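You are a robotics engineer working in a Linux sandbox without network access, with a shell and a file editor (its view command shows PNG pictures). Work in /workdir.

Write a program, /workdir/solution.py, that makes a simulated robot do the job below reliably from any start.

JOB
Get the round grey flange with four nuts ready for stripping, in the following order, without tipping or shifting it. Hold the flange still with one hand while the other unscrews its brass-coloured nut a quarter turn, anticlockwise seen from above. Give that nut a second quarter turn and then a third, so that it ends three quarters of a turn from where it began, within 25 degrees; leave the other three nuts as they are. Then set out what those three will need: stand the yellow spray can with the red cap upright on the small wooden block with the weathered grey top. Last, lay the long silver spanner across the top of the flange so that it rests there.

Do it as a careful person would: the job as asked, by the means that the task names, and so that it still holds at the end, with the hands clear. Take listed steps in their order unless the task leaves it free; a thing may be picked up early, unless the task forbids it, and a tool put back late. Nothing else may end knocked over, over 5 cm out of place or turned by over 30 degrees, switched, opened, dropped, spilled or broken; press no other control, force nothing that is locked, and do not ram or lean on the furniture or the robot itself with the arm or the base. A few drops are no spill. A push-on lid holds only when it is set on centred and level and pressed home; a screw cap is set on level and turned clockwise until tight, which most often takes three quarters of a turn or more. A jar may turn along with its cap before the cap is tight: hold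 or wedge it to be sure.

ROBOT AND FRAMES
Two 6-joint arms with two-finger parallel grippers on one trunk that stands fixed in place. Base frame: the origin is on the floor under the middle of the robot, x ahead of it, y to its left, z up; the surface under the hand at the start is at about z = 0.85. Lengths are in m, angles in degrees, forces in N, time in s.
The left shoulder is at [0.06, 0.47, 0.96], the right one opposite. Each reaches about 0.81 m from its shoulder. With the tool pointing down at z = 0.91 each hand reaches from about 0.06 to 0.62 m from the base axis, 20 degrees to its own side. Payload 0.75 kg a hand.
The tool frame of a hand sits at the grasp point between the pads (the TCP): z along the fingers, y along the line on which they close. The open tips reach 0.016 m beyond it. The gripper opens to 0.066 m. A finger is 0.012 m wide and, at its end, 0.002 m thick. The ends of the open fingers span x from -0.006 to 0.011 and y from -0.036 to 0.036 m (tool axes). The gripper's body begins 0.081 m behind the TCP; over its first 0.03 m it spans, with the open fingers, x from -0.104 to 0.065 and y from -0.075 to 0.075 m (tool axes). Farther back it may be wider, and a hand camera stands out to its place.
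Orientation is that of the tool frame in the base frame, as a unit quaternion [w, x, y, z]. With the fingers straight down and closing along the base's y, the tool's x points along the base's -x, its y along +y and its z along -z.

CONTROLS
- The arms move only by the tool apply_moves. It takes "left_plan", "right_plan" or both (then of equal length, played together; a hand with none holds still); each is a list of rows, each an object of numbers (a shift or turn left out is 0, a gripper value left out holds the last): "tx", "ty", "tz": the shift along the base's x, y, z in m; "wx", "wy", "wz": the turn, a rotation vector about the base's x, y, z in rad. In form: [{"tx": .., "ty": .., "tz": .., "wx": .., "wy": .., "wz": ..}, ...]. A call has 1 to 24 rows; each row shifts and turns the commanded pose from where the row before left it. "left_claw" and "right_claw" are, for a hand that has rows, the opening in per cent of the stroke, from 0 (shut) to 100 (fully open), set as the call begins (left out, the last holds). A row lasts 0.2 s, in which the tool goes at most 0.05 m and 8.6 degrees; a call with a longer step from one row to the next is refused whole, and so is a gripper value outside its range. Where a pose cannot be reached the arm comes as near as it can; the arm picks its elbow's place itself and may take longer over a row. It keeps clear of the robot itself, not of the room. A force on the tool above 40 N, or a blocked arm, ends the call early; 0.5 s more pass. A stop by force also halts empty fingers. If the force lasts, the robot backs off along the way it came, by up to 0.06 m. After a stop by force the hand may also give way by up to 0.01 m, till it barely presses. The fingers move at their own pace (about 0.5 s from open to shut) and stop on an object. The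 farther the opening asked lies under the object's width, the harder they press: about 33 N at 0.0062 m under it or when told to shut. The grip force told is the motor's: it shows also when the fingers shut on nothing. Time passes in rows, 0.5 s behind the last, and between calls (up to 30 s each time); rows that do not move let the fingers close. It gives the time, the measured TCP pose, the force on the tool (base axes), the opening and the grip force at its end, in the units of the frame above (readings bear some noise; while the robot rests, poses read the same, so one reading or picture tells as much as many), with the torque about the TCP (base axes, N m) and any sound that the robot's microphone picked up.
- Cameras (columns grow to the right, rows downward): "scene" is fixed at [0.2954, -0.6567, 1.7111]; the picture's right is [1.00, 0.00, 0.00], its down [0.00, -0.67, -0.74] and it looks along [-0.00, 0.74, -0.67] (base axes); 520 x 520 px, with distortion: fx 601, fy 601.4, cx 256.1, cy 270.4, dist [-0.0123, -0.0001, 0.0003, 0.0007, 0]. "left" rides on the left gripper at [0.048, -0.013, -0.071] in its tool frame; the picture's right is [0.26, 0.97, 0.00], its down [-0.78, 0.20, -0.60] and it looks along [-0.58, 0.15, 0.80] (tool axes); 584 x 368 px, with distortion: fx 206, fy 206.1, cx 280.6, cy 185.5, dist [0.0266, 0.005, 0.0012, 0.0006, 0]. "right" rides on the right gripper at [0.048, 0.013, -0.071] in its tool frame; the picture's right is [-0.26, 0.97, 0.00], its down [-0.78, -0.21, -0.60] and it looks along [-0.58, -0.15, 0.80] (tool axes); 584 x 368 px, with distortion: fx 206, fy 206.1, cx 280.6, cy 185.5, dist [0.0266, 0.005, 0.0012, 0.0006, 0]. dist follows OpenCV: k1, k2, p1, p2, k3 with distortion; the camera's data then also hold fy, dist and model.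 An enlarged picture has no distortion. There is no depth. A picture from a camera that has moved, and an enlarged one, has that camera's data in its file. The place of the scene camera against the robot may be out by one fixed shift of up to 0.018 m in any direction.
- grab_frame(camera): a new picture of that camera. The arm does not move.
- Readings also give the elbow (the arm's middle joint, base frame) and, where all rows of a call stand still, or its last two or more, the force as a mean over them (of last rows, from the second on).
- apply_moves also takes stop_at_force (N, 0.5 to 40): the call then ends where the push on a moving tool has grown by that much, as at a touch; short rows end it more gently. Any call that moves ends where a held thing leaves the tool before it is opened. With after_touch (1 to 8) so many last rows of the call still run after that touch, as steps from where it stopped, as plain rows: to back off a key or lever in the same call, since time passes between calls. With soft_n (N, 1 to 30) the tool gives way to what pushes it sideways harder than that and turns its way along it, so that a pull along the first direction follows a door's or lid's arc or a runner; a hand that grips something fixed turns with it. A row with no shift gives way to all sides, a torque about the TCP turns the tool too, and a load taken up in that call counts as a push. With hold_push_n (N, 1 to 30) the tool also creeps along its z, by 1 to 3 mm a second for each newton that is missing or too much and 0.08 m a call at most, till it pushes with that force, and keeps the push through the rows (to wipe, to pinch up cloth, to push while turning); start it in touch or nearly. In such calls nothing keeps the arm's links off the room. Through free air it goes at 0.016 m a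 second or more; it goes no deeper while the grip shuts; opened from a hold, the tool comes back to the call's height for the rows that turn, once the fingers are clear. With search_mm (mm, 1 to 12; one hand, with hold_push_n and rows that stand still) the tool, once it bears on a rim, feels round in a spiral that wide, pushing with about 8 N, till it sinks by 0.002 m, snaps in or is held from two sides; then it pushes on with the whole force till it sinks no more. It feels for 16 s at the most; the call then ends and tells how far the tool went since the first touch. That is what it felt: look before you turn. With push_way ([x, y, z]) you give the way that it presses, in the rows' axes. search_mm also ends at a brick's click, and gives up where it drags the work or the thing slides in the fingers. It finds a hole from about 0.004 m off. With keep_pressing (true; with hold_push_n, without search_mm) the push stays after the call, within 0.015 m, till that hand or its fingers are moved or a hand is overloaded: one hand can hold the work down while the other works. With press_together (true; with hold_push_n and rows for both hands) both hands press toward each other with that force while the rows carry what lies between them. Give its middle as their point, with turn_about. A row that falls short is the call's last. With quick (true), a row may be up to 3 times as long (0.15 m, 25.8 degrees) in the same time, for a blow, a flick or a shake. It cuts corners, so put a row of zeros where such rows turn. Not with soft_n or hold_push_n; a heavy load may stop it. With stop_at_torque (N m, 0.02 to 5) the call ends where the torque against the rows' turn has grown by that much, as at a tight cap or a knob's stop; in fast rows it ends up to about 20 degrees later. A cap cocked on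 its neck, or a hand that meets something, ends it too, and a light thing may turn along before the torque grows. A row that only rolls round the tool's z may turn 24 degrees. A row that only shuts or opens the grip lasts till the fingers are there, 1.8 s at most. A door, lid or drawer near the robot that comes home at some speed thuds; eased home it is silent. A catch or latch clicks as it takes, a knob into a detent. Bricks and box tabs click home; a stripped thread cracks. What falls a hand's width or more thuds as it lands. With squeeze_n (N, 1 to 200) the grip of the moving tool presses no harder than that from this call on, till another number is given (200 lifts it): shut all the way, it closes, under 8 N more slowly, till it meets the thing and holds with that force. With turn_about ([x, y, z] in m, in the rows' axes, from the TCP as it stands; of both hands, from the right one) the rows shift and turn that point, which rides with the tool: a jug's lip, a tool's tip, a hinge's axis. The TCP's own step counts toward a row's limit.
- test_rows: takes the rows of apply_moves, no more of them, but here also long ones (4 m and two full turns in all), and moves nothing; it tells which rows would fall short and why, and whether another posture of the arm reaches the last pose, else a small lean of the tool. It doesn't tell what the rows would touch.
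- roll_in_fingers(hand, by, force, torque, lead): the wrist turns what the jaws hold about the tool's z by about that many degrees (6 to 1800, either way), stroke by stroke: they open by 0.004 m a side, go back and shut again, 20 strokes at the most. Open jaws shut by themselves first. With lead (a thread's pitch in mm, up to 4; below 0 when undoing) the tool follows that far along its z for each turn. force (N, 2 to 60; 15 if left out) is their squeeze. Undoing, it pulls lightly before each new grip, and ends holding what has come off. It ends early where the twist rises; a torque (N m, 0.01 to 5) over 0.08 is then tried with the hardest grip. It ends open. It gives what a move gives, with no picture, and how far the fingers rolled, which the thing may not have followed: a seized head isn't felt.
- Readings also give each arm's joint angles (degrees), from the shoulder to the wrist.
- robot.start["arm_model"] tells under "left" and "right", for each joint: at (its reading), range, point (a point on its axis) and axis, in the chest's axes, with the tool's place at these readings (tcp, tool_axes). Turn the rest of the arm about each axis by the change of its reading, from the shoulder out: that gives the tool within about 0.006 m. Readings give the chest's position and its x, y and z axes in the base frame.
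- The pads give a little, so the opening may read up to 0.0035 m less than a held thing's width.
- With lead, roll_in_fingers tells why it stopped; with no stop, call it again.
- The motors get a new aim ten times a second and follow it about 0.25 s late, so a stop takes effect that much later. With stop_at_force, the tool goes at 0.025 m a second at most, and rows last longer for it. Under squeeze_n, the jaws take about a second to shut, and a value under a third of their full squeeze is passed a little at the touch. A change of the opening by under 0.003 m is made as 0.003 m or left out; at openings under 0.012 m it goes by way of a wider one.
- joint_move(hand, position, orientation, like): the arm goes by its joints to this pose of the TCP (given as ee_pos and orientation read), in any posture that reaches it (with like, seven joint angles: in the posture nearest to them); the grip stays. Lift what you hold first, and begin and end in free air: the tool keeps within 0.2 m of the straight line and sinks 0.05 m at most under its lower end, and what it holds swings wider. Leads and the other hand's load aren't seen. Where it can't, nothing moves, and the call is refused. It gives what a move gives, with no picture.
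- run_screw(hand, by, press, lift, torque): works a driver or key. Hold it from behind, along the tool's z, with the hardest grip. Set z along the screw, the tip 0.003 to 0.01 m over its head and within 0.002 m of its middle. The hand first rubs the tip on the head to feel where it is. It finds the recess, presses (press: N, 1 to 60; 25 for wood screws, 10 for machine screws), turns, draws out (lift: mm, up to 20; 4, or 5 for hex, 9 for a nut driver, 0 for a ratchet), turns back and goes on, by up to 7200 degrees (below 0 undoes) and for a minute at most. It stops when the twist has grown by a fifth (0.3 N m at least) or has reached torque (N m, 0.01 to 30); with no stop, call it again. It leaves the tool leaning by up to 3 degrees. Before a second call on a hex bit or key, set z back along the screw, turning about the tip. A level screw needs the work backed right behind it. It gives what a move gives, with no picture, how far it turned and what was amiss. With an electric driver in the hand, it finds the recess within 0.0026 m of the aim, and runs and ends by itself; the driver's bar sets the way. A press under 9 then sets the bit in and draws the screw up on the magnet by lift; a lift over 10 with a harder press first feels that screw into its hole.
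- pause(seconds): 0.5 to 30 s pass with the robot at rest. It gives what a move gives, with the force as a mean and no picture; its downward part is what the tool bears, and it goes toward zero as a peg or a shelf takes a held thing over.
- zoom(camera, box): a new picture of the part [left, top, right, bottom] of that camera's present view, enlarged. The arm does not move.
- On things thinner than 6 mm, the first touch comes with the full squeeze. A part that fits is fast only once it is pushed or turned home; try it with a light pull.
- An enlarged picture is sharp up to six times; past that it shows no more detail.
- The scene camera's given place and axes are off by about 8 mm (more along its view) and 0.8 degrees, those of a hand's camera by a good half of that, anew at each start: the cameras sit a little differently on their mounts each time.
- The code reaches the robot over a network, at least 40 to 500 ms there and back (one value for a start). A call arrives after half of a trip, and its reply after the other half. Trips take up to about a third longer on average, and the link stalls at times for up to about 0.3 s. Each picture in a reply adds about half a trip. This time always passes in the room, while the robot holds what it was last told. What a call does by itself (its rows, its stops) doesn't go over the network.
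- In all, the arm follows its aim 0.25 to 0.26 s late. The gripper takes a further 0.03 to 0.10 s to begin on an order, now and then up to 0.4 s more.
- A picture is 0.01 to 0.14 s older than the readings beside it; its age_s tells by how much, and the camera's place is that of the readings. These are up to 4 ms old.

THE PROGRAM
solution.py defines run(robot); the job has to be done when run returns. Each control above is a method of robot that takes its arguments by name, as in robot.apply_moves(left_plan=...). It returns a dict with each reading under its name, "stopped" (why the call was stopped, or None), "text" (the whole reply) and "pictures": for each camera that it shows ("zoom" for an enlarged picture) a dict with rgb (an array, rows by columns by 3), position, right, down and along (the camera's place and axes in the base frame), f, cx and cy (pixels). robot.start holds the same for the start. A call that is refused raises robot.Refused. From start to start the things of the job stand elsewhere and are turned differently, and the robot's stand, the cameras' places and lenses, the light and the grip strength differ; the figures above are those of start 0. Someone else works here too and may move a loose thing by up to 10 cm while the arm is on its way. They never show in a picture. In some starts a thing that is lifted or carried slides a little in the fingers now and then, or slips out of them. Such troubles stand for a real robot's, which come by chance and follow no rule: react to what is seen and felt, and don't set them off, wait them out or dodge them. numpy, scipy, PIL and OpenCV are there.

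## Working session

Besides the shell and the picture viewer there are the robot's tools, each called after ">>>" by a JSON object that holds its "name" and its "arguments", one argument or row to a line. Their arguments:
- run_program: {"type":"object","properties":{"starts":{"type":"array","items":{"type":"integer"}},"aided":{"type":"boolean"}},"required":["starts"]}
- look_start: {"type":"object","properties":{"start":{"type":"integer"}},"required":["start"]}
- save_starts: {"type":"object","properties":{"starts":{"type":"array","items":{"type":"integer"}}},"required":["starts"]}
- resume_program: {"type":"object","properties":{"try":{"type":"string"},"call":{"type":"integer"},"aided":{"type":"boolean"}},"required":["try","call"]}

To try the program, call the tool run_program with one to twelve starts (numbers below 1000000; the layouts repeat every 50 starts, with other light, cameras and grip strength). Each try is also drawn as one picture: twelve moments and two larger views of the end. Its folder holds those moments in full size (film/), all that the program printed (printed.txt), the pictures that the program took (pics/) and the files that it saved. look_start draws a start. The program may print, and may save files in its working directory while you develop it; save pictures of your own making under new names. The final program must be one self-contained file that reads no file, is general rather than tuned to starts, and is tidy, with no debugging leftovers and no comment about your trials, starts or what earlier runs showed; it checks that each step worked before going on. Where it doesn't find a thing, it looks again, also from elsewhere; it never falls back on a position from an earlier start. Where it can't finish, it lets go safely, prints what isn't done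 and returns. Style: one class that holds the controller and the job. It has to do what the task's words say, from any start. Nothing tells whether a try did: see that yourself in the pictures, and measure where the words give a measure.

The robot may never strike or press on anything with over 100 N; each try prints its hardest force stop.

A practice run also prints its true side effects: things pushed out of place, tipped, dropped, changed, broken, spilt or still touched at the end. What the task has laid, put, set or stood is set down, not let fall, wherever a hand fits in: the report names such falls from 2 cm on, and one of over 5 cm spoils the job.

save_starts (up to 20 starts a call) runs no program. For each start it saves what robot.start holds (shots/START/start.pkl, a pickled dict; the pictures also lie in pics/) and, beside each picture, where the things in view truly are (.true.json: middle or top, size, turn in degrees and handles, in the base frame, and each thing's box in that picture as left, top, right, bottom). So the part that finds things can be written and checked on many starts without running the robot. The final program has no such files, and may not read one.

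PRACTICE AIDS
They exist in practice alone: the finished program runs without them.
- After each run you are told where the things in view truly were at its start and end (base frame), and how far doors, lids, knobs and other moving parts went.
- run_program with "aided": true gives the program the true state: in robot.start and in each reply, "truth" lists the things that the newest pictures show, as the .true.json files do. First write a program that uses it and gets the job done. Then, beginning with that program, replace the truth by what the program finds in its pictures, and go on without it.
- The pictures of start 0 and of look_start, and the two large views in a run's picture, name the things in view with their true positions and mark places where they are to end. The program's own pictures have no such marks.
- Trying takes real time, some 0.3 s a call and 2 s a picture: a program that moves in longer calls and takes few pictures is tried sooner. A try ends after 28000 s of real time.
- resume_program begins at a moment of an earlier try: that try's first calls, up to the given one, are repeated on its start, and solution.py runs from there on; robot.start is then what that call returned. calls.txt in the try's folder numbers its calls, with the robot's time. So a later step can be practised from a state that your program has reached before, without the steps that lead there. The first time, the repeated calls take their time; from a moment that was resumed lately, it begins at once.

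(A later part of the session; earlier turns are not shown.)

View /workdir/runs/011_start2/film.png

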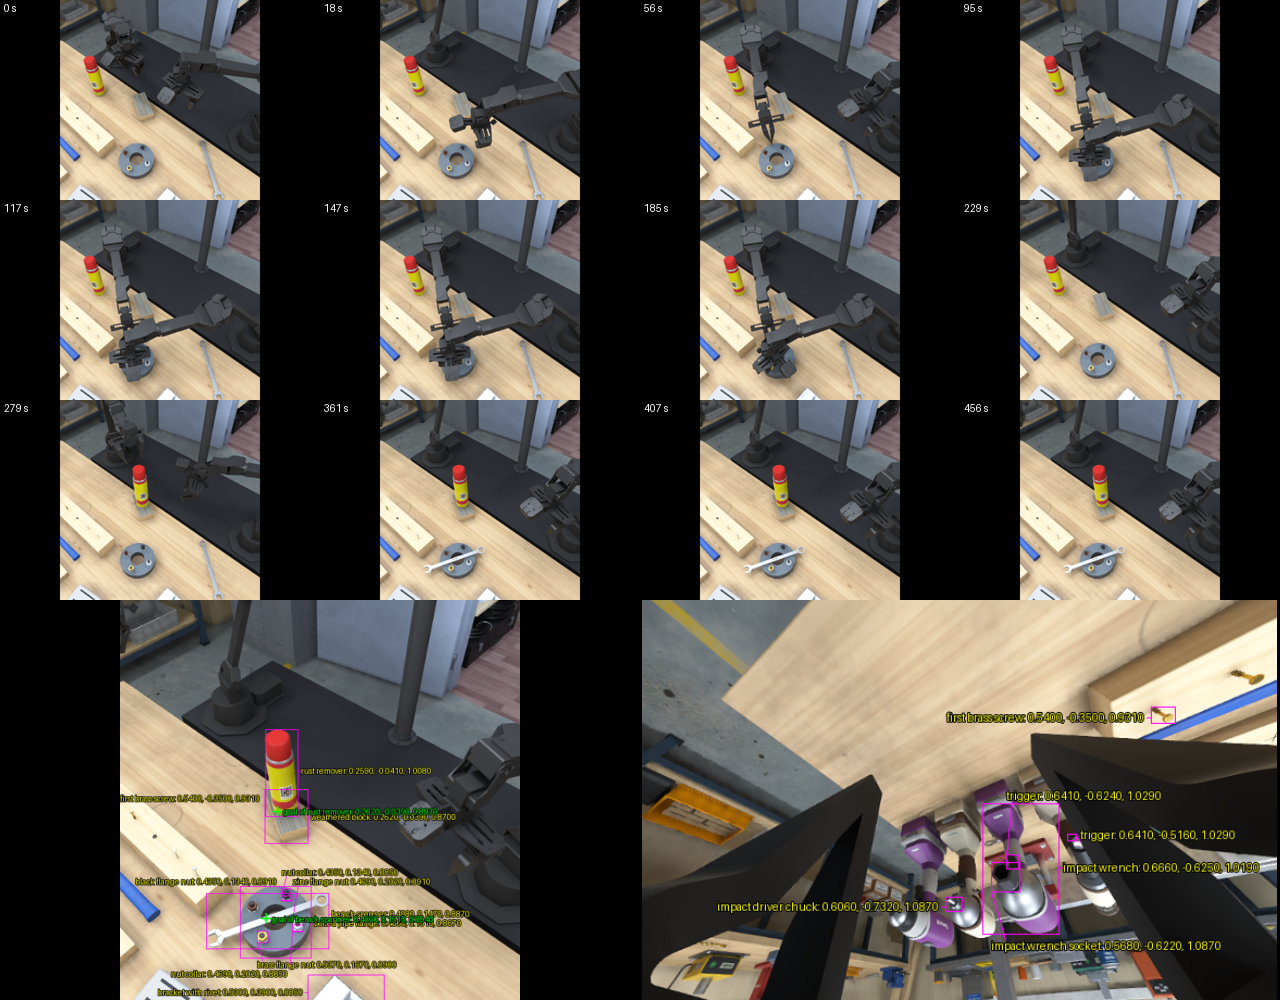

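```bash
cd /workdir && ls && wc -l src/*.py && cat src/a_head.py src/b_geom.py
```

```text
dev
pics
runs
shots
solution.py
src
start0
   39 src/a_head.py
   88 src/b_geom.py
  362 src/c_vision.py
  154 src/d_body.py
  123 src/e_plan.py
  558 src/f_job.py
 1324 total
"""Ready a bolted flange for stripping.

The right hand holds the flange down while the left turns the brass nut by three
quarter turns. Then the spray can is stood on the block and the spanner is laid
across the flange.

The scene camera gives the layout. The arms' readings are off by millimetres and
degrees, so each hand looks at a thing with its own camera before it touches it
and aims at the thing as it appears in that arm's own readings.

A pose is a pair (position, rotation matrix) in the base frame. A thing's pose has
its origin on the bench under its middle. Angles are in degrees.
"""
from itertools import product

import cv2
import numpy as np
from scipy.ndimage import gaussian_filter1d
from scipy.optimize import differential_evolution
from scipy.spatial.transform import Rotation

UP = np.array([0.0, 0.0, 1.0])
BENCH_Z = 0.85

# The things of the job (m). The flange's x axis points at the brass nut.
FLANGE_R, BORE_R, FLANGE_H, BOLT_R = 0.075, 0.030, 0.034, 0.054
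NUT_FLATS, BRASS_TOP, STUD_R, STUD_TOP = 0.019, 0.0513, 0.0053, 0.056
CAN_R, CAN_H, CAP_R = 0.0312, 0.235, 0.0278
BLOCK = (0.150, 0.070, 0.040)
BEAM, NAIL_TOP = (0.420, 0.090, 0.070), 0.102
SPANNER_L, SPANNER_W, SPANNER_H = 0.268, 0.0147, 0.0065
TOP = dict(flange=FLANGE_H, block=BLOCK[2], beam=BEAM[2], spanner=SPANNER_H, can=CAN_H)

# The robot (m).
HANDS = ("left", "right")
SHOULDER = dict(left=np.array([0.06, 0.47, 0.96]), right=np.array([0.06, -0.47, 0.96]))
UPPER_ARM, FOREARM, WRIST_TO_TCP = 0.3059, 0.300, 0.1997
MAX_DROOP, MAX_WRIST_BEND = np.radians([81.3, 118.0])
FULL_GAP, TIP_Z = 0.066, 0.0156


# ------------------------------------------------------------------ geometry

def turn(axis, degrees):
    """Rotation matrix of a turn about a unit axis."""
    return Rotation.from_rotvec(np.radians(degrees) * np.asarray(axis, float)).as_matrix()


def rotvec(matrix):
    return Rotation.from_matrix(matrix).as_rotvec()


def swing_between(a, b):
    """Rotation vector of the shortest turn from one unit vector to another."""
    axis = np.cross(a, b)
    sine = np.linalg.norm(axis)
    return axis * np.arctan2(sine, a @ b) / max(sine, 1e-12)


def heading(vector):
    return float(np.degrees(np.arctan2(vector[1], vector[0])))


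def azimuth(hand, point):
    """The heading of a point from a hand's shoulder."""
    return heading(np.asarray(point)[:2] - SHOULDER[hand][:2])


def bearing(degrees):
    """Level unit vector with this heading."""
    return np.array([np.cos(np.radians(degrees)), np.sin(np.radians(degrees)), 0.0])


def wrap(degrees, period=360.0):
    return (degrees + period / 2) % period - period / 2


def level_distance(a, b):
    return float(np.hypot(a[0] - b[0], a[1] - b[1]))


def tool_axes(yaw, pitch, roll=0.0):
    """Tool orientation; the fingers point level at pitch 0 and straight down at 90."""
    down = np.diag([-1.0, 1.0, -1.0])
    return turn(UP, yaw) @ turn([0, 1, 0], pitch - 90) @ down @ turn(UP, roll)


def on_bench(x, y, yaw=0.0):
    return np.array([x, y, BENCH_Z]), turn(UP, yaw)


def place(pose, points):
    """Points given in a pose's own frame, in the frame that the pose is given in."""
    return pose[0] + np.asarray(points, float) @ pose[1].T


def local(pose, points):
    return (np.asarray(points, float) - pose[0]) @ pose[1]


def yaw_of(pose):
    return heading(pose[1][:, 0])


def tilt_of(pose):
    return float(np.degrees(np.arccos(np.clip(pose[1][2, 2], -1, 1))))


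def compose(outer, inner):
    return place(outer, inner[0]), outer[1] @ inner[1]


def relative(frame, pose):
    return local(frame, pose[0]), frame[1].T @ pose[1]


def shifted(pose, by):
    return pose[0] + by, pose[1]


def backed(pose, by):
    """A hand's pose drawn back along its fingers."""
    return shifted(pose, -by * pose[1][:, 2])


def without(layout, *names):
    return {name: pose for name, pose in layout.items() if name not in names}
```

```bash
cd /workdir && cat src/c_vision.py
```

```text
# -------------------------------------------------------------------- vision

# What the inside of an edge has against its outside, as weights on: lighter,
# darker, bluer, yellower, redder, greener. A clear edge scores 1 or more.
LIGHTER = np.array([9.0, 0, 0, 0, 0, 0])
DARKER = np.array([0, 5.0, 0, 0, 0, 0])
GREYER = np.array([0, 0, 11.0, 0, 0, 0])
YELLOWER = np.array([0, 0, 0, 5.0, 0, 0])
REDDER = np.array([0, 0, 0, 0, 5.0, 0])
GREENER = np.array([0, 0, 0, 0, 0, 5.0])


def project(view, points):
    """Pixels at which points show; those behind the camera land far outside."""
    d = np.asarray(points, float) - view["position"]
    depth = d @ view["along"]
    x, y = (np.clip(d @ view[a] / np.maximum(depth, 1e-4), -4, 4) for a in ("right", "down"))
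    k1, k2, p1, p2, k3 = view.get("dist", np.zeros(5))
    r2 = x * x + y * y
    gain = 1 + r2 * (k1 + r2 * (k2 + r2 * k3))
    gain = np.maximum(gain, 0.7)
    u = x * gain + 2 * p1 * x * y + p2 * (r2 + 2 * x * x)
    v = y * gain + p1 * (r2 + 2 * y * y) + 2 * p2 * x * y
    pixels = np.stack([view["f"] * u + view["cx"], view.get("fy", view["f"]) * v + view["cy"]], -1)
    return np.where(depth[..., None] > 1e-4, pixels, -1e4)


def sample(image, pixels):
    """Image values at a 2-D array of pixels; 0 outside the image."""
    pixels = pixels.astype(np.float32)
    return cv2.remap(image, pixels[..., 0], pixels[..., 1], cv2.INTER_LINEAR)


def colour_maps(rgb):
    """Lightness, blueness and redness of each pixel."""
    r, g, b = cv2.split(cv2.GaussianBlur(rgb.astype(np.float32), (0, 0), 0.7))
    return cv2.merge([(r + g + b) / 765, (b - r) / (b + r + 20), (r - g) / (r + g + 20)])


def make_view(picture, hulls=()):
    """A picture with its colour maps and a mask that is 0 where one of the hulls hides it."""
    view = dict(picture, maps=colour_maps(picture["rgb"]))
    clear = np.ones(picture["rgb"].shape[:2], np.float32)
    for hull in hulls:
        ahead = hull[(hull - view["position"]) @ view["along"] > 0.004]
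        if len(ahead) > 2:
            pixels = project(dict(view, dist=np.zeros(5)), ahead)
            cv2.fillConvexPoly(clear, cv2.convexHull(pixels.astype(np.int32)), 0)
    margin = int(0.025 * view["f"]) | 1 if hulls else 1
    view["clear"] = cv2.erode(clear, np.ones((margin, margin)))
    view["wood"] = wood_colour(view)
    return view


def ramp(value, low, high):
    return np.clip((value - low) / (high - low), 0, 1)


def wood_colour(view):
    """Lightness, blueness and redness of the bench top in this view."""
    x, y = np.meshgrid(np.arange(0.25, 0.75, 0.01), np.arange(-0.7, 0.7, 0.01))
    pixels = project(view, np.dstack([x, y, np.full_like(x, BENCH_Z)]))
    seen = sample(view["maps"], pixels)[sample(view["clear"], pixels) > 0.99]
    light, blue, red = seen.T
    wood = seen[(light > 0.35) & (blue < -0.06) & (blue > -0.4) & (red < 0.2)]
    return np.median(wood, axis=0) if len(wood) > 30 else np.array([0.8, -0.18, 0.07])


def surface_classes(maps, wood):
    """How well each pixel matches the surfaces that matter, from 0 to 1."""
    light, blue, red = maps[..., 0] / wood[0], maps[..., 1] - wood[1], maps[..., 2] - wood[2]
    plain = ramp(blue, 0.45, 0.35) * ramp(np.abs(red + 0.05), 0.16, 0.10)
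    return dict(
        wood=ramp(blue, 0.08, 0.03) * ramp(blue, -0.22, -0.14) * ramp(light, 0.35, 0.5) * ramp(red, 0.2, 0.12),
        flange=plain * ramp(blue, 0.11, 0.17) * ramp(light, 0.3, 0.42) * ramp(light, 0.98, 0.86),
        block=plain * ramp(blue, 0.01, 0.05) * ramp(blue, 0.20, 0.15) * ramp(light, 0.42, 0.55) * ramp(light, 1.04, 0.96),
        beam=plain * ramp(blue + light - 1, 0.04, 0.12) * ramp(light, 0.98, 1.04),
        spanner=plain * ramp(blue, 0.04, 0.13) * ramp(light, 0.35, 0.5),
        red=ramp(red, 0.15, 0.25) * ramp(maps[..., 1], -0.15, -0.25) * ramp(light, 0.1, 0.2),
        yellow=ramp(blue, -0.18, -0.32) * ramp(red, 0.14, 0.07) * ramp(light, 0.15, 0.3))


def bareness(views, points):
    """For each point, how surely one of the views sees bare bench through it, from 0 to 1."""
    seen = []
    for view in views:
        pixels = project(view, points)[None]
        seen.append(surface_classes(sample(view["maps"], pixels), view["wood"])["wood"] * sample(view["clear"], pixels))
    return np.max(seen, axis=0)[0]


def templates(name, u, v):
    """(surface, region, weight) triples that describe a flat-topped thing from above."""
    def box(length, width):
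        return (np.abs(u) < length / 2) & (np.abs(v) < width / 2)

    r = np.hypot(u, v)
    if name == "flange":
        return [("flange", (r > BORE_R + 0.003) & (r < FLANGE_R - 0.003), 1.0),
                ("flange", (r > FLANGE_R + 0.01) & (r < FLANGE_R + 0.04), -0.8),
                ("flange", r < BORE_R - 0.005, -0.15)]
    if name == "spanner":
        beside = (np.abs(u) < 0.09) & (np.abs(np.abs(v) - 0.022) < 0.006)
        beyond = (np.abs(np.abs(u) - 0.165) < 0.02) & (np.abs(v) < 0.008)
        return [("spanner", box(0.24, 0.010), 1.0), ("spanner", beside & (v > 0), -0.6),
                ("spanner", beside & (v < 0), -0.6), ("spanner", beyond, -0.5)]
    length, width, _ = BLOCK if name == "block" else BEAM
    return [(name, box(length - 0.006, width - 0.006), 1.0),
            (name, box(length + 0.05, width + 0.05) & ~box(length + 0.01, width + 0.01), -0.9)]


def search(view, name, near, reach):
    """The likeliest places of a thing within reach of a point on the bench: [(pose, score)]."""
    step = 0.003 if name == "spanner" else 0.004
    half = int(dict(flange=0.12, block=0.12, spanner=0.19, beam=0.25, can=0.02)[name] / step)
    span = int(reach / step) + half
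    x, y = np.meshgrid(*[np.arange(-span, span + 1) * step] * 2)
    x, y = x + near[0], y + near[1]

    def layer(height):
        pixels = project(view, np.dstack([x, y, np.full_like(x, BENCH_Z + height)]))
        clear = (sample(view["clear"], pixels) > 0.99).astype(np.float32)
        return surface_classes(sample(view["maps"], pixels), view["wood"]), clear

    def mean_over(values, clear, region, least):
        kernel = (region / region.sum()).astype(np.float32)
        total, seen = (cv2.filter2D(a.astype(np.float32), -1, kernel, borderType=cv2.BORDER_CONSTANT)
                       for a in (values * clear, clear))
        return total / np.maximum(seen, least)

    ku, kv = np.meshgrid(*[np.arange(-half, half + 1) * step] * 2)
    if name == "can":
        disc = np.hypot(ku, kv) < 0.02
        bands = [("red", 0.225, 0.25), ("red", 0.205, 0.25), ("red", 0.30, -0.25), ("yellow", 0.205, -0.2),
                 ("yellow", 0.13, 0.25), ("yellow", 0.10, 0.15), ("yellow", 0.07, 0.1), ("yellow", -0.06, -0.1)]
        layers = [(layer(height), surface, weight) for surface, height, weight in bands]
        scores = [(0.0, sum(w * mean_over(classes[s], clear, disc, 0.6) for (classes, clear), s, w in layers))]
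    else:
        classes, clear = layer(TOP[name])
        scores = []
        for yaw in np.arange(0.0, 180.0, dict(flange=180, block=9, spanner=3, beam=4)[name]):
            c, s = np.cos(np.radians(yaw)), np.sin(np.radians(yaw))
            scores.append((yaw, sum(w * mean_over(classes[surface], clear, region, 0.5 if w > 0 else 0.3)
                                    for surface, region, w in templates(name, c * ku + s * kv, c * kv - s * ku))))
    yaws, scores = zip(*scores)
    best, which = np.max(scores, axis=0), np.argmax(scores, axis=0)
    best[np.hypot(x - near[0], y - near[1]) > reach] = -1
    found = []
    while len(found) < 5 and best.max() > 0.15:
        at = np.unravel_index(best.argmax(), best.shape)
        found.append((on_bench(x[at], y[at], yaws[which[at]]), float(best[at])))
        best[np.hypot(x - x[at], y - y[at]) < 0.04] = -1
    return found


def line(a, b, count, kind):
    """Edge points (position, direction, kind) from a to b, with the inside on their left."""
    a, b = np.asarray(a, float), np.asarray(b, float)
    along = (np.arange(count)[:, None] + 0.5) / count
    return np.c_[a + along * (b - a), np.tile(np.r_[(b - a) / np.linalg.norm(b - a), kind], (count, 1))]


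def arc(radius, z, start, end, count, kind, centre=(0.0, 0.0)):
    a = np.radians(start + (end - start) * (np.arange(count) + 0.5) / count)
    way = np.sign(end - start)
    return np.c_[centre[0] + radius * np.cos(a), centre[1] + radius * np.sin(a), np.full(count, z),
                 -way * np.sin(a), way * np.cos(a), np.zeros(count), np.tile(kind, (count, 1))]


def polygon(corners, z, spacing, kind):
    pairs = zip(corners, corners[1:] + corners[:1])
    return np.vstack([line([*a, z], [*b, z], max(2, round(level_distance(a, b) / spacing)), kind) for a, b in pairs])


def facing(eye, radius):
    """Headings between which a round upright thing's wall faces the eye."""
    half = np.degrees(np.arccos(min(1.0, radius / max(np.hypot(eye[0], eye[1]), 1e-6))))
    return heading(eye) - half, heading(eye) + half


def flanks(eye, radius, low, high, count, kind):
    left, right = (radius * bearing(a) for a in facing(eye, radius))
    return np.vstack([line(right + low * UP, right + high * UP, count, kind),
                      line(left + high * UP, left + low * UP, count, kind)])


def flange_outline(eye):
    start, end = facing(eye, FLANGE_R)
    count = int((end - start) / 5)
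    parts = [arc(FLANGE_R, FLANGE_H, end, start + 360, 72 - count, GREYER),
             arc(BORE_R, FLANGE_H, 360, 0, 40, LIGHTER + GREYER)]
    if count > 8:
        parts += [arc(FLANGE_R, FLANGE_H, start + 10, end - 10, count, LIGHTER),
                  arc(FLANGE_R, 0.0, start + 10, end - 10, count // 2, (GREYER + DARKER) / 2),
                  flanks(eye, FLANGE_R, 0.003, FLANGE_H - 0.003, 3, GREYER)]
    return np.vstack(parts)


def nut_outline(eye):
    """The brass nut's top face, with a corner on the x axis, and the end of its stud."""
    corners = [tuple(NUT_FLATS / np.sqrt(3) * bearing(60 * k)[:2]) for k in range(6)]
    edges = polygon(corners, BRASS_TOP, 0.0012, YELLOWER + LIGHTER)
    start, end = facing(eye, STUD_R)
    return np.vstack([edges, arc(STUD_R, BRASS_TOP, start, end, 10, DARKER)])


def can_outline(eye):
    """The can's flanks, its foot, the edges of its two red bands and its cap."""
    start, end = facing(eye, CAN_R)
    front = start + 15, end - 15
    parts = [flanks(eye, CAN_R, 0.055, 0.160, 14, YELLOWER), flanks(eye, CAP_R, 0.192, 0.222, 10, REDDER)]
    parts += [arc(radius, z, *front, 10, kind) for radius, z, kind in [
        (CAN_R, 0.0, YELLOWER), (CAN_R, 0.0248, REDDER), (CAN_R, 0.0498, GREENER),
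        (CAN_R, 0.1682, REDDER), (CAN_R, 0.1806, GREENER), (CAP_R, 0.1868, REDDER)]]
    if eye[2] > CAN_H:
        parts.append(arc(0.0244, CAN_H, end + 35, start + 325, 14, REDDER))
    return np.vstack(parts)


def slab_outline(size, kind):
    x, y = size[0] / 2, size[1] / 2
    return polygon([(x, y), (-x, y), (-x, -y), (x, -y)], size[2], size[1] / 14, kind)


def spanner_outline(eye):
    """The spanner with its ring at -x and its open jaw at +x."""
    w, z = SPANNER_W / 2, SPANNER_H
    jaw = [(0.100, -w), (0.111, -0.0193), (0.128, -0.0175), (0.134, -0.0098), (0.116, -0.0098), (0.111, 0.0)]
    jaw += [(x, -y) for x, y in reversed(jaw[:-1])]
    return np.vstack([line([-0.10, -w, z], [0.098, -w, z], 36, GREYER), line([0.098, w, z], [-0.10, w, z], 36, GREYER),
                      arc(0.016, z, 35, 325, 18, GREYER, (-0.118, 0)), arc(0.010, z, 360, 0, 12, GREYER, (-0.118, 0))]
                     + [line([*a, z], [*b, z], 3, GREYER) for a, b in zip(jaw, jaw[1:])])


def fingers_outline(gap):
    """The ends of both fingers as the hand's own camera sees them, in the tool frame."""
    corners = np.array([(0.0136, 0.0132, -0.025), (0.0085, 0.0027, 0), (0.0085, -0.0003, 0),
                        (-0.0009, -0.0003, 0), (-0.0099, 0.0022, -0.025)]) + [0, gap / 2, TIP_Z]
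    edges = [(corners[0], corners[1]), (corners[2], corners[3]), (corners[3], corners[4])]
    edges += [(b * [1, -1, 1], a * [1, -1, 1]) for a, b in edges]
    return np.vstack([line(a, b, 12, DARKER) for a, b in edges])


OUTLINES = dict(flange=flange_outline, can=can_outline, spanner=spanner_outline,
                block=lambda eye: slab_outline(BLOCK, 1.3 * GREYER),
                beam=lambda eye: slab_outline(BEAM, (LIGHTER + GREYER) * 0.7))


LEAST_MATCH = dict(flange=0.5, can=0.45, spanner=0.5, block=0.5, beam=0.4)


def nudged(pose, change):
    """A pose shifted by change[:3] and turned about its own origin by the rotation vector change[3:]."""
    return pose[0] + change[:3], Rotation.from_rotvec(change[3:]).as_matrix() @ pose[1]


def find_edges(view, pixels, normals, kinds, window):
    """For each point, the offset along its normal to the likeliest edge, and that edge's strength."""
    blur = max(1.0, window / 4)
    steps = np.arange(-int(2.5 * window + 3 * blur), int(2.5 * window + 3 * blur) + 1)
    spots = pixels[:, None] + steps[None, :, None] * normals[:, None]
    sideways = blur * normals[:, None, ::-1] * [1, -1]
    profile = sum(sample(view["maps"], spots + k * sideways) for k in (-1, 0, 1)) / 3
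    fall = -gaussian_filter1d(profile, blur, axis=1, order=1, mode="nearest") * 2.5 * np.hypot(blur, 1.2)
    response = (np.maximum(np.stack([fall, -fall], -1), 0).reshape(*fall.shape[:2], 6) * kinds[:, None]).sum(-1)
    response *= gaussian_filter1d(sample(view["clear"], spots), blur, axis=1) > 0.98
    before, middle, after = response[:, :-2], response[:, 1:-1], response[:, 2:]
    peak = (middle > before) & (middle >= after) & (before > 0) & (after > 0)
    score = peak * np.tanh(middle) * np.exp(-0.5 * (steps[1:-1] / window) ** 2)
    row, best = np.arange(len(pixels)), score.argmax(axis=1)
    a, b, c = before[row, best], middle[row, best], after[row, best]
    offset = steps[1:-1][best] + 0.5 * (c - a) / np.maximum(2 * b - a - c, 1e-6)
    found = score[row, best] > 0.01
    return np.where(found, offset, 0.0), found * ramp(b, 0.15, 0.7)


def fit(view, outline, guess, spread, window):
    """Draw an outline onto the picture's edges.

    spread holds how far the guess may be off (x, y, z in m, then turns about them in
    degrees) and window how far its edges may be from the true ones (m). Returns the
    pose, the share of the visible outline that lies on edges, and the share visible.
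    """
    prior = np.r_[spread[:3], np.radians(spread[3:])] ** -2.0
    pose = guess
    middle = place(guess, outline(local(guess, view["position"]))[:, :3]).mean(axis=0)
    scale = view["f"] / np.linalg.norm(middle - view["position"])
    finest = max(1.2, 0.0006 * scale)
    for width in np.r_[np.geomspace(max(window * scale, finest), finest, 9), finest, finest]:
        edges = outline(local(pose, view["position"]))
        pixels = project(view, place(pose, edges[:, :3]))
        along = project(view, place(pose, edges[:, :3] + 1e-4 * edges[:, 3:6])) - pixels
        normals = along[:, ::-1] * [-1, 1] / (np.linalg.norm(along, axis=1, keepdims=True) + 1e-12)
        visible = sample(view["clear"], pixels[None])[0] > 0.99
        offset, strength = find_edges(view, pixels, normals, edges[:, 6:], width)
        slopes = np.stack([((project(view, place(nudged(pose, 1e-5 * axis), edges[:, :3])) - pixels)
                            * normals).sum(axis=1) / 1e-5 for axis in np.eye(6)], axis=1) * visible[:, None]
        strayed = np.r_[pose[0] - guess[0], rotvec(pose[1] @ guess[1].T)]
        change = np.zeros(6)
        for _ in range(4):
            weight = strength / (1 + ((offset - slopes @ change) / (0.6 * width)) ** 2) ** 2 / width ** 2
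            change = np.linalg.solve(slopes.T @ (weight[:, None] * slopes) + np.diag(prior),
                                     slopes.T @ (weight * offset) - prior * strayed)
        pose = nudged(pose, change)
    on_edge = strength * (np.abs(offset - slopes @ change) < 1.3 * finest) * visible
    return pose, float(on_edge.sum() / max(visible.sum(), 1)), float(visible.mean())


def face_brass(view, flange):
    """The flange's pose turned so that its x axis points at the brass nut, and how clear that is.

    Anticlockwise from the brass nut come the bright, the black and the rusty one.
    """
    yaws = np.arange(0, 360, 2)
    ring = [0.0075 * bearing(a) + z * UP for a in range(0, 360, 30) for z in (FLANGE_H + 0.008, FLANGE_H + 0.013)]
    pixels = project(view, place(flange, [BOLT_R * bearing(yaw) + np.array(ring) for yaw in yaws]))
    maps, clear = sample(view["maps"], pixels), sample(view["clear"], pixels) > 0.99
    face = project(view, place(flange, [[r * bearing(yaw) + FLANGE_H * UP for yaw in yaws] for r in (0.036, 0.070)]))
    grey = np.median(sample(view["maps"], face)[sample(view["clear"], face) >= sample(view["clear"], face).max()], axis=0)
    light, blue, red = maps[..., 0] / grey[0], maps[..., 1] - grey[1], maps[..., 2] - grey[2]
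    looks = [2 * ramp(blue, -0.15, -0.45) * ramp(red / np.minimum(blue, -0.01), -0.42, -0.3),
             ramp(light, 1.05, 1.5) * ramp(blue, -0.2, -0.12),
             ramp(light, 0.85, 0.5) * ramp(blue, -0.2, -0.12),
             1.5 * ramp(red, 0.08, 0.22) * ramp(red / np.minimum(blue, -0.01), -0.35, -0.47)]
    score = sum(np.roll((look * clear).mean(axis=1), -45 * k) for k, look in enumerate(looks))
    score = gaussian_filter1d(score, 1.5, mode="wrap")
    best = score.argmax()
    rival = score[np.abs(wrap(yaws - yaws[best])) > 30].max()
    return (flange[0], flange[1] @ turn(UP, yaws[best])), float(score[best] - rival)


def fit_nut(view, flange):
    """The brass nut's pose, with a corner on its x axis, and how well that fits."""
    guesses = [compose(flange, ([BOLT_R, 0, 0], turn(UP, yaw))) for yaw in range(0, 60, 15)]
    fits = [fit(view, nut_outline, guess, [0.002, 0.002, 0.0005, 0.01, 0.01, 10], 0.002) for guess in guesses]
    pose, support, visible = max(fits, key=lambda result: result[1])
    return pose, support * min(1.0, visible / 0.5)


def through_nut(flange, fitted):
    """The flange's pose turned to point exactly at the fitted nut, if that fit is good."""
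    nut, support = fitted
    return (flange[0], flange[1] @ turn(UP, heading(local(flange, nut[0])))) if support > 0.4 else flange


def locate(view, name, near, reach, slant, height=0.0):
    """The pose of a thing within reach of a point and this high above the bench, or None.

    The view's level may be off by slant degrees.
    """
    view = dict(view, position=view["position"] - height * UP)
    spread = [0.02, 0.02, 0.004 * slant, slant, slant, 0.01 if name in ("flange", "can") else 8]
    best, most = None, LEAST_MATCH[name]
    for pose, score in search(view, name, near, reach):
        for yaw in (0, 180) if name == "spanner" else (0,):
            fitted, support, visible = fit(view, OUTLINES[name], (pose[0], pose[1] @ turn(UP, yaw)), spread, 0.008)
            match = (support * min(1.0, visible / 0.4) + score) / 2
            if match > most:
                best, most = shifted(fitted, height * UP), match
    return best
```

```bash
cd /workdir && cat src/d_body.py src/e_plan.py
```

```text
# ------------------------------------------------- the robot's body in the room

def finger_corners(side, gap):
    """Corners of one finger's hull in the tool frame: four at the tip, the middle and the root."""
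    y = gap / 2 + np.array([0, 0.003, 0.003, 0, 0.003, 0.022, 0.021, 0.003, 0.004, 0.022, 0.022, 0.004])
    x = [0.0085, 0.0085, -0.0015, -0.0015, 0.030, 0.030, -0.029, -0.029, 0.02, 0.02, -0.02, -0.02]
    z = [TIP_Z] * 4 + [-0.045, -0.045, -0.052, -0.052] + [-0.076] * 4
    return np.c_[x, side * y, z]


def finger_points(gap):
    hulls = [finger_corners(side, gap) for side in (1, -1)]
    return np.vstack([c[:4] + t * (c[4:8] - c[:4]) for c in hulls for t in np.linspace(0, 1, 6)] + [c[8:] for c in hulls])


# Rail, wrist, hand camera and the two parts of the camera block: low and high corners in the tool frame.
BODY_BOXES = np.array([[(-0.020, -0.075, -0.098), (0.020, 0.075, -0.075)],
                       [(-0.031, -0.031, -0.230), (0.029, 0.031, -0.078)],
                       [(0.020, -0.027, -0.097), (0.067, 0.027, -0.072)],
                       [(-0.090, -0.022, -0.142), (-0.030, 0.022, -0.107)],
                       [(-0.118, -0.022, -0.133), (-0.088, 0.022, -0.096)]])


def box_surface(low, high, spacing=0.02):
    axes = [np.linspace(a, b, int((b - a) / spacing) + 2) for a, b in zip(low, high)]
    grid = np.stack(np.meshgrid(*axes), -1).reshape(-1, 3)
    return grid[(np.isclose(grid, low) | np.isclose(grid, high)).any(axis=1)]


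BODY_POINTS = np.vstack([box_surface(*box) for box in BODY_BOXES])


def box_distance(points, low, high):
    beyond = np.maximum(low - points, points - high)
    return np.linalg.norm(np.maximum(beyond, 0), axis=-1) + np.minimum(beyond.max(axis=-1), 0)


def post_distance(points, radius, height):
    radial, above = np.hypot(points[..., 0], points[..., 1]) - radius, points[..., 2] - height
    return np.hypot(np.maximum(radial, 0), np.maximum(above, 0)) + np.minimum(np.maximum(radial, above), 0)


def hand_distance(points, gap):
    """Distance to a hand from points given in its tool frame."""
    taper = ramp(points[:, 2:], TIP_Z, -0.045)
    high = [0.0085, gap / 2 + 0.003, TIP_Z] + taper * [0.022, 0.019, 0]
    low = [-0.0015, -gap / 2 - 0.003, -0.076] - taper * [0.028, 0.019, 0]
    return np.min([0.92 * box_distance(points, low, high)] + [box_distance(points, *box) for box in BODY_BOXES], axis=0)


def thing_distance(name, pose, points):
    """Distance from points in the room to one thing, to the flange's nuts or to the other hand."""
    p = local(pose, points)
    if name == "hand":
        return hand_distance(p, FULL_GAP / 2)
    if name == "nuts":
        return np.min([post_distance(p - BOLT_R * bearing(a), 0.012, STUD_TOP) for a in (0, 90, 180, 270)], axis=0)
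    if name in ("flange", "can"):
        return post_distance(p, FLANGE_R if name == "flange" else CAN_R, TOP[name])
    sizes = dict(block=[BLOCK], beam=[BEAM, (BEAM[0] - 0.04, 0.015, NAIL_TOP)], spanner=[(SPANNER_L, 0.04, SPANNER_H)])
    return np.min([box_distance(p, (-x / 2, -y / 2, -1), (x / 2, y / 2, z)) for x, y, z in sizes[name]], axis=0)


def room_clearance(layout, points, but=()):
    """The least distance from points to the things of a layout."""
    return min([thing_distance(name, pose, points).min() for name, pose in layout.items() if name not in but] + [1.0])


def reach_slack(hand, pose):
    """How much farther out the wrist could go at this height."""
    wrist = pose[0] - WRIST_TO_TCP * pose[1][:, 2] - SHOULDER[hand]
    lowest_elbow = UPPER_ARM * np.cos(MAX_DROOP)
    if wrist[2] > (UPPER_ARM + FOREARM) * np.cos(MAX_DROOP):
        farthest = np.sqrt(max((UPPER_ARM + FOREARM) ** 2 - wrist[2] ** 2, 0))
    else:
        farthest = UPPER_ARM * np.sin(MAX_DROOP) + np.sqrt(max(FOREARM ** 2 - (wrist[2] - lowest_elbow) ** 2, 0))
    return farthest - np.hypot(wrist[0], wrist[1])


def elbow_and_wrist(hand, pose):
    wrist = pose[0] - WRIST_TO_TCP * pose[1][:, 2] - SHOULDER[hand]
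    span = np.linalg.norm(wrist)
    bend = np.arccos(np.clip((UPPER_ARM ** 2 + span ** 2 - FOREARM ** 2) / (2 * UPPER_ARM * span), -1, 1))
    droop = np.arccos(wrist[2] / span) - bend
    elbow = UPPER_ARM * (np.sin(droop) * bearing(heading(wrist)) + np.cos(droop) * UP)
    return SHOULDER[hand] + elbow, SHOULDER[hand] + wrist


def within_reach(hand, pose, slack=0.02):
    """The pose, drawn toward the shoulder as far as the arm's length and the wrist's bend demand."""
    inward = -bearing(azimuth(hand, pose[0]))
    pose = shifted(pose, max(slack - reach_slack(hand, pose), 0) * inward)
    while level_distance(pose[0], SHOULDER[hand]) > 0.25:
        elbow, wrist = elbow_and_wrist(hand, pose)
        if (wrist - elbow) @ pose[1][:, 2] > FOREARM * np.cos(MAX_WRIST_BEND):
            break
        pose = shifted(pose, 0.01 * inward)
    return pose


def arm_coordinates(hand, pose):
    """A pose as heading, distance and height from the shoulder, swing from upright, and roll."""
    toward = azimuth(hand, pose[0])
    axes = turn(UP, -toward) @ pose[1]
    swing = swing_between(-UP, axes[:, 2])
    roll = heading(-Rotation.from_rotvec(-swing).apply(axes[:, 0]))
    return np.array([toward, level_distance(pose[0], SHOULDER[hand]), pose[0][2], swing[0], swing[1], roll])


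def arm_pose(hand, coordinates):
    toward, distance, height, *swing, roll = coordinates
    position = SHOULDER[hand] * [1, 1, 0] + distance * bearing(toward) + height * UP
    return position, turn(UP, toward) @ Rotation.from_rotvec([*swing, 0]).as_matrix() @ tool_axes(roll, 90)


def arm_clearance(layout, hand, pose, but=()):
    """The least distance from the forearm and elbow to the things of a layout."""
    elbow, wrist = elbow_and_wrist(hand, pose)
    forearm = np.linspace(elbow, wrist, 12)
    return min(room_clearance(layout, forearm, but) - 0.035, room_clearance(layout, elbow[None], but) - 0.055)


def hand_clearance(layout, hand, pose, gap, but=()):
    """The least distance from a hand and its arm to the things of a layout."""
    points = place(pose, np.vstack([finger_points(gap), BODY_POINTS]))
    return min(room_clearance(layout, points, but), arm_clearance(layout, hand, pose, but))


def lack(clearance, wanted):
    """A cost that is 0 from the wanted clearance on and 1 where none is left."""
    return np.maximum(1 - np.asarray(clearance) / wanted, 0) ** 2


def route(layout, hand, start, goal, gap, load=None, lowest=0.0):
    """Poses from start to goal: up, round the shoulder and down, as low as the things allow.

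    load holds points of what the hand carries, in its tool frame.
    """
    def clearance(pose):
        carried = 1.0 if load is None else room_clearance(layout, place(pose, load))
        return min(hand_clearance(layout, hand, pose, gap), carried)

    a, b = arm_coordinates(hand, start), arm_coordinates(hand, goal)
    wanted = min(0.035, clearance(start) - 0.002, clearance(goal) - 0.002)
    choices = []
    for cruise in np.arange(max(min(a[2], b[2], 1.2), lowest), 1.29, 0.03):
        over = [np.r_[end[:2], max(end[2], cruise), end[3:]] for end in (a, b)]
        across = [within_reach(hand, arm_pose(hand, c)) for c in np.linspace(*over, 11)]
        choices.append((min(map(clearance, across)), across))
        if choices[-1][0] >= wanted:
            break
    return max(choices, key=lambda choice: choice[0])[1] + [goal]


# ------------------------------------------------------------------ planning

NUT_GAP, NUT_HOVER, STROKE_ROOM = 0.034, 0.030, 66.0
SPANNER_GAP, CAP_GRIP_Z = 0.040, 0.212
CAN_POINTS = np.array([CAN_R * bearing(a) + z * UP for a in range(0, 360, 30) for z in (0, 0.06, 0.12, CAN_H)])
SPANNER_POINTS = np.array([(x, y * (1 if abs(x) > 0.09 else 0.4), 0)
                           for x in np.linspace(-0.5, 0.5, 13) * SPANNER_L for y in (-0.019, 0.019)])


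def nut_pose(flange, yaw, lean):
    """The left hand round the brass nut, leaning by a level rotation vector (degrees)."""
    axes = Rotation.from_rotvec([*lean, 0], degrees=True).as_matrix() @ tool_axes(yaw, 90)
    return place(flange, [BOLT_R, 0, FLANGE_H + 0.0125]) - axes @ [0.002, 0, TIP_Z - 0.0045], axes


def press_pose(spot, yaw, pitch, roll=0.0):
    """A shut hand with the lowest corner of its fingertips on a spot."""
    axes = tool_axes(yaw, pitch, roll)
    tips = np.vstack([finger_corners(side, 0.0)[:4] for side in (1, -1)]) @ axes.T
    weights = np.exp((tips[:, 2].min() - tips[:, 2]) / 0.001)
    return spot - weights @ tips / weights.sum(), axes


def cap_pose(foot, pitch):
    """The right hand round the cap of a can whose foot is here."""
    return foot + CAP_GRIP_Z * UP, tool_axes(azimuth("right", foot), pitch)


def plan_hold(layout):
    """How both hands fit onto the flange, clear of each other and of the other things.

    Returns the plan's cost, the right hand's pose in the flange's frame, and the left
    hand's lean and the yaw from which it has room to turn.
    """
    flange = layout["flange"]
    shut, ajar = finger_points(0.0), finger_points(NUT_GAP)
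    toward = {hand: azimuth(hand, flange[0]) for hand in HANDS}

    def pressing(angle, radius, slant, pitch, roll):
        spot = flange[0] - radius * bearing(toward["right"] + angle) + FLANGE_H * UP
        return press_pose(spot, toward["right"] + slant, pitch, roll)

    def cost(choice):
        angle, radius, slant, pitch, roll, yaw, *lean = choice
        right = pressing(*choice[:5])
        left = [nut_pose(flange, toward["left"] + yaw + turned, lean) for turned in np.linspace(0, STROKE_ROOM, 4)]
        raised = [backed(left[0], NUT_HOVER), backed(left[3], NUT_HOVER), backed(left[1], 0.07)]
        fingers, body = place(right, shut), place(right, BODY_POINTS)
        points = np.vstack([fingers, body])
        apart = hand_distance(np.vstack([local(pose, points) for pose in left + raised]), NUT_GAP).min()
        left_points = np.vstack([place(pose, ajar) for pose in left] + [place(pose, BODY_POINTS) for pose in left[::3]])
        slack = dict(right=reach_slack("right", right), left=reach_slack("left", raised[0]))
        return (3 * lack(apart, 0.03)
                + 2 * lack(slack["right"], 0.012) + 0.1 * lack(slack["right"], 0.03)
                + 2 * lack(slack["left"], 0.015) + 0.5 * lack(slack["left"], 0.04)
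                + 3 * lack(min(body[:, 2].min() - BENCH_Z, thing_distance("flange", flange, body).min()), 0.018)
                + 2 * lack(thing_distance("nuts", flange, points).min(), 0.010)
                + 8 * lack(thing_distance("flange", flange, fingers).min() + 0.01, 0.01)
                + 0.4 * lack(FLANGE_R - radius, 0.015)
                + 3 * lack(hand_clearance(layout, "right", right, 0.0, but=["flange"]), 0.025)
                + 3 * lack(room_clearance(layout, left_points, but=["flange"]), 0.015)
                + 0.08 * (roll / 90) ** 2 + 0.08 * (slant / 45) ** 2 + 0.05 * ((45 - pitch) / 25) ** 2
                + 0.2 * (np.hypot(*lean) / 22) ** 2 + 0.3 * (np.hypot(*lean) / 22) ** 6)

    bounds = [(-130, 130), (0.040, 0.071), (-50, 50), (14, 65), (-100, 100), (-150, 150 - STROKE_ROOM), (-26, 26), (-26, 26)]
    best = None
    for seed in range(3):
        result = differential_evolution(cost, bounds, popsize=9, maxiter=60, tol=0, mutation=(0.4, 0.9),
                                        recombination=0.8, strategy="randtobest1bin", polish=False, seed=seed)
        best = result if best is None or result.fun < best.fun else best
        if best.fun < 0.8:
            break
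    return best.fun, relative(flange, pressing(*best.x[:5])), best.x[6:], toward["left"] + best.x[5]


def plan_aside(layout, pressing, views):
    """The nearest bare spot of the bench where the can is out of the pressing arm's way, or None."""
    can, others = layout["can"][0], without(layout, "can")
    for distance, way in product(np.arange(0.06, 0.26, 0.02), range(0, 360, 15)):
        spot = can + distance * bearing(way)
        path = np.vstack([foot + CAN_POINTS for foot in np.linspace(can, spot, 5)[1:]])
        footing = [spot + r * bearing(a) for r in (0.02, 0.05) for a in range(0, 360, 30)]
        if (0.30 < level_distance(spot, SHOULDER["right"]) < 0.55 and room_clearance(others, path) > 0.02
                and hand_clearance(dict(can=on_bench(*spot[:2])), "right", pressing, 0.0) > 0.055
                and bareness(views, footing).min() > 0.5):
            return spot
    return None


def awkwardness(layout, hand, pose, gap, but):
    """A cost for a pose that lies near the arm's limits or near things."""
    wrist = elbow_and_wrist(hand, pose)[1]
    return (3 * lack(0.03 - level_distance(within_reach(hand, backed(pose, 0.04), 0.04)[0], backed(pose, 0.04)[0]), 0.03)
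            + 3 * lack(170 - abs(arm_coordinates(hand, pose)[5]), 40)
            + 3 * lack(level_distance(wrist, SHOULDER[hand]) - 0.08, 0.08)
            + 3 * lack(hand_clearance(layout, hand, pose, gap, but), 0.03))


def plan_lay(layout, views, grip):
    """The cost and the pose of the best way to lay the spanner between the nuts with this grip."""
    choices = []
    for yaw in (45, 135, 225, 315):
        laid = compose(layout["flange"], (FLANGE_H * UP, turn(UP, yaw)))
        ends = place(laid, [(x, y, 0) for x in (-0.145, -0.125, -0.105, 0.105, 0.125, 0.145) for y in (-0.02, 0, 0.02)])
        hand = compose(laid, grip)
        choices.append((awkwardness(layout, "left", hand, SPANNER_GAP, ["flange", "spanner"])
                        + 4 * lack(room_clearance(layout, place(laid, SPANNER_POINTS), ["flange", "spanner"]), 0.02)
                        + 3 * (1 - bareness(views, ends).mean())
                        + 0.2 * (arm_coordinates("left", hand)[5] / 120) ** 2, laid))
    return min(choices, key=lambda choice: choice[0])


def plan_spanner_grip(layout, views):
    """The left hand's pose in the spanner's frame that suits both picking it up and laying it."""
    def cost(choice):
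        grip = press_pose(np.zeros(3), *choice)
        pick = compose(layout["spanner"], grip)
        return (awkwardness(layout, "left", pick, SPANNER_GAP, ["spanner"]) + plan_lay(layout, views, grip)[0]
                + 0.2 * (arm_coordinates("left", pick)[5] / 120) ** 2 + 0.5 * ((88 - choice[1]) / 30) ** 2)

    return press_pose(np.zeros(3), *min(product((0, 180), (88, 80, 72, 64, 56)), key=cost))
```

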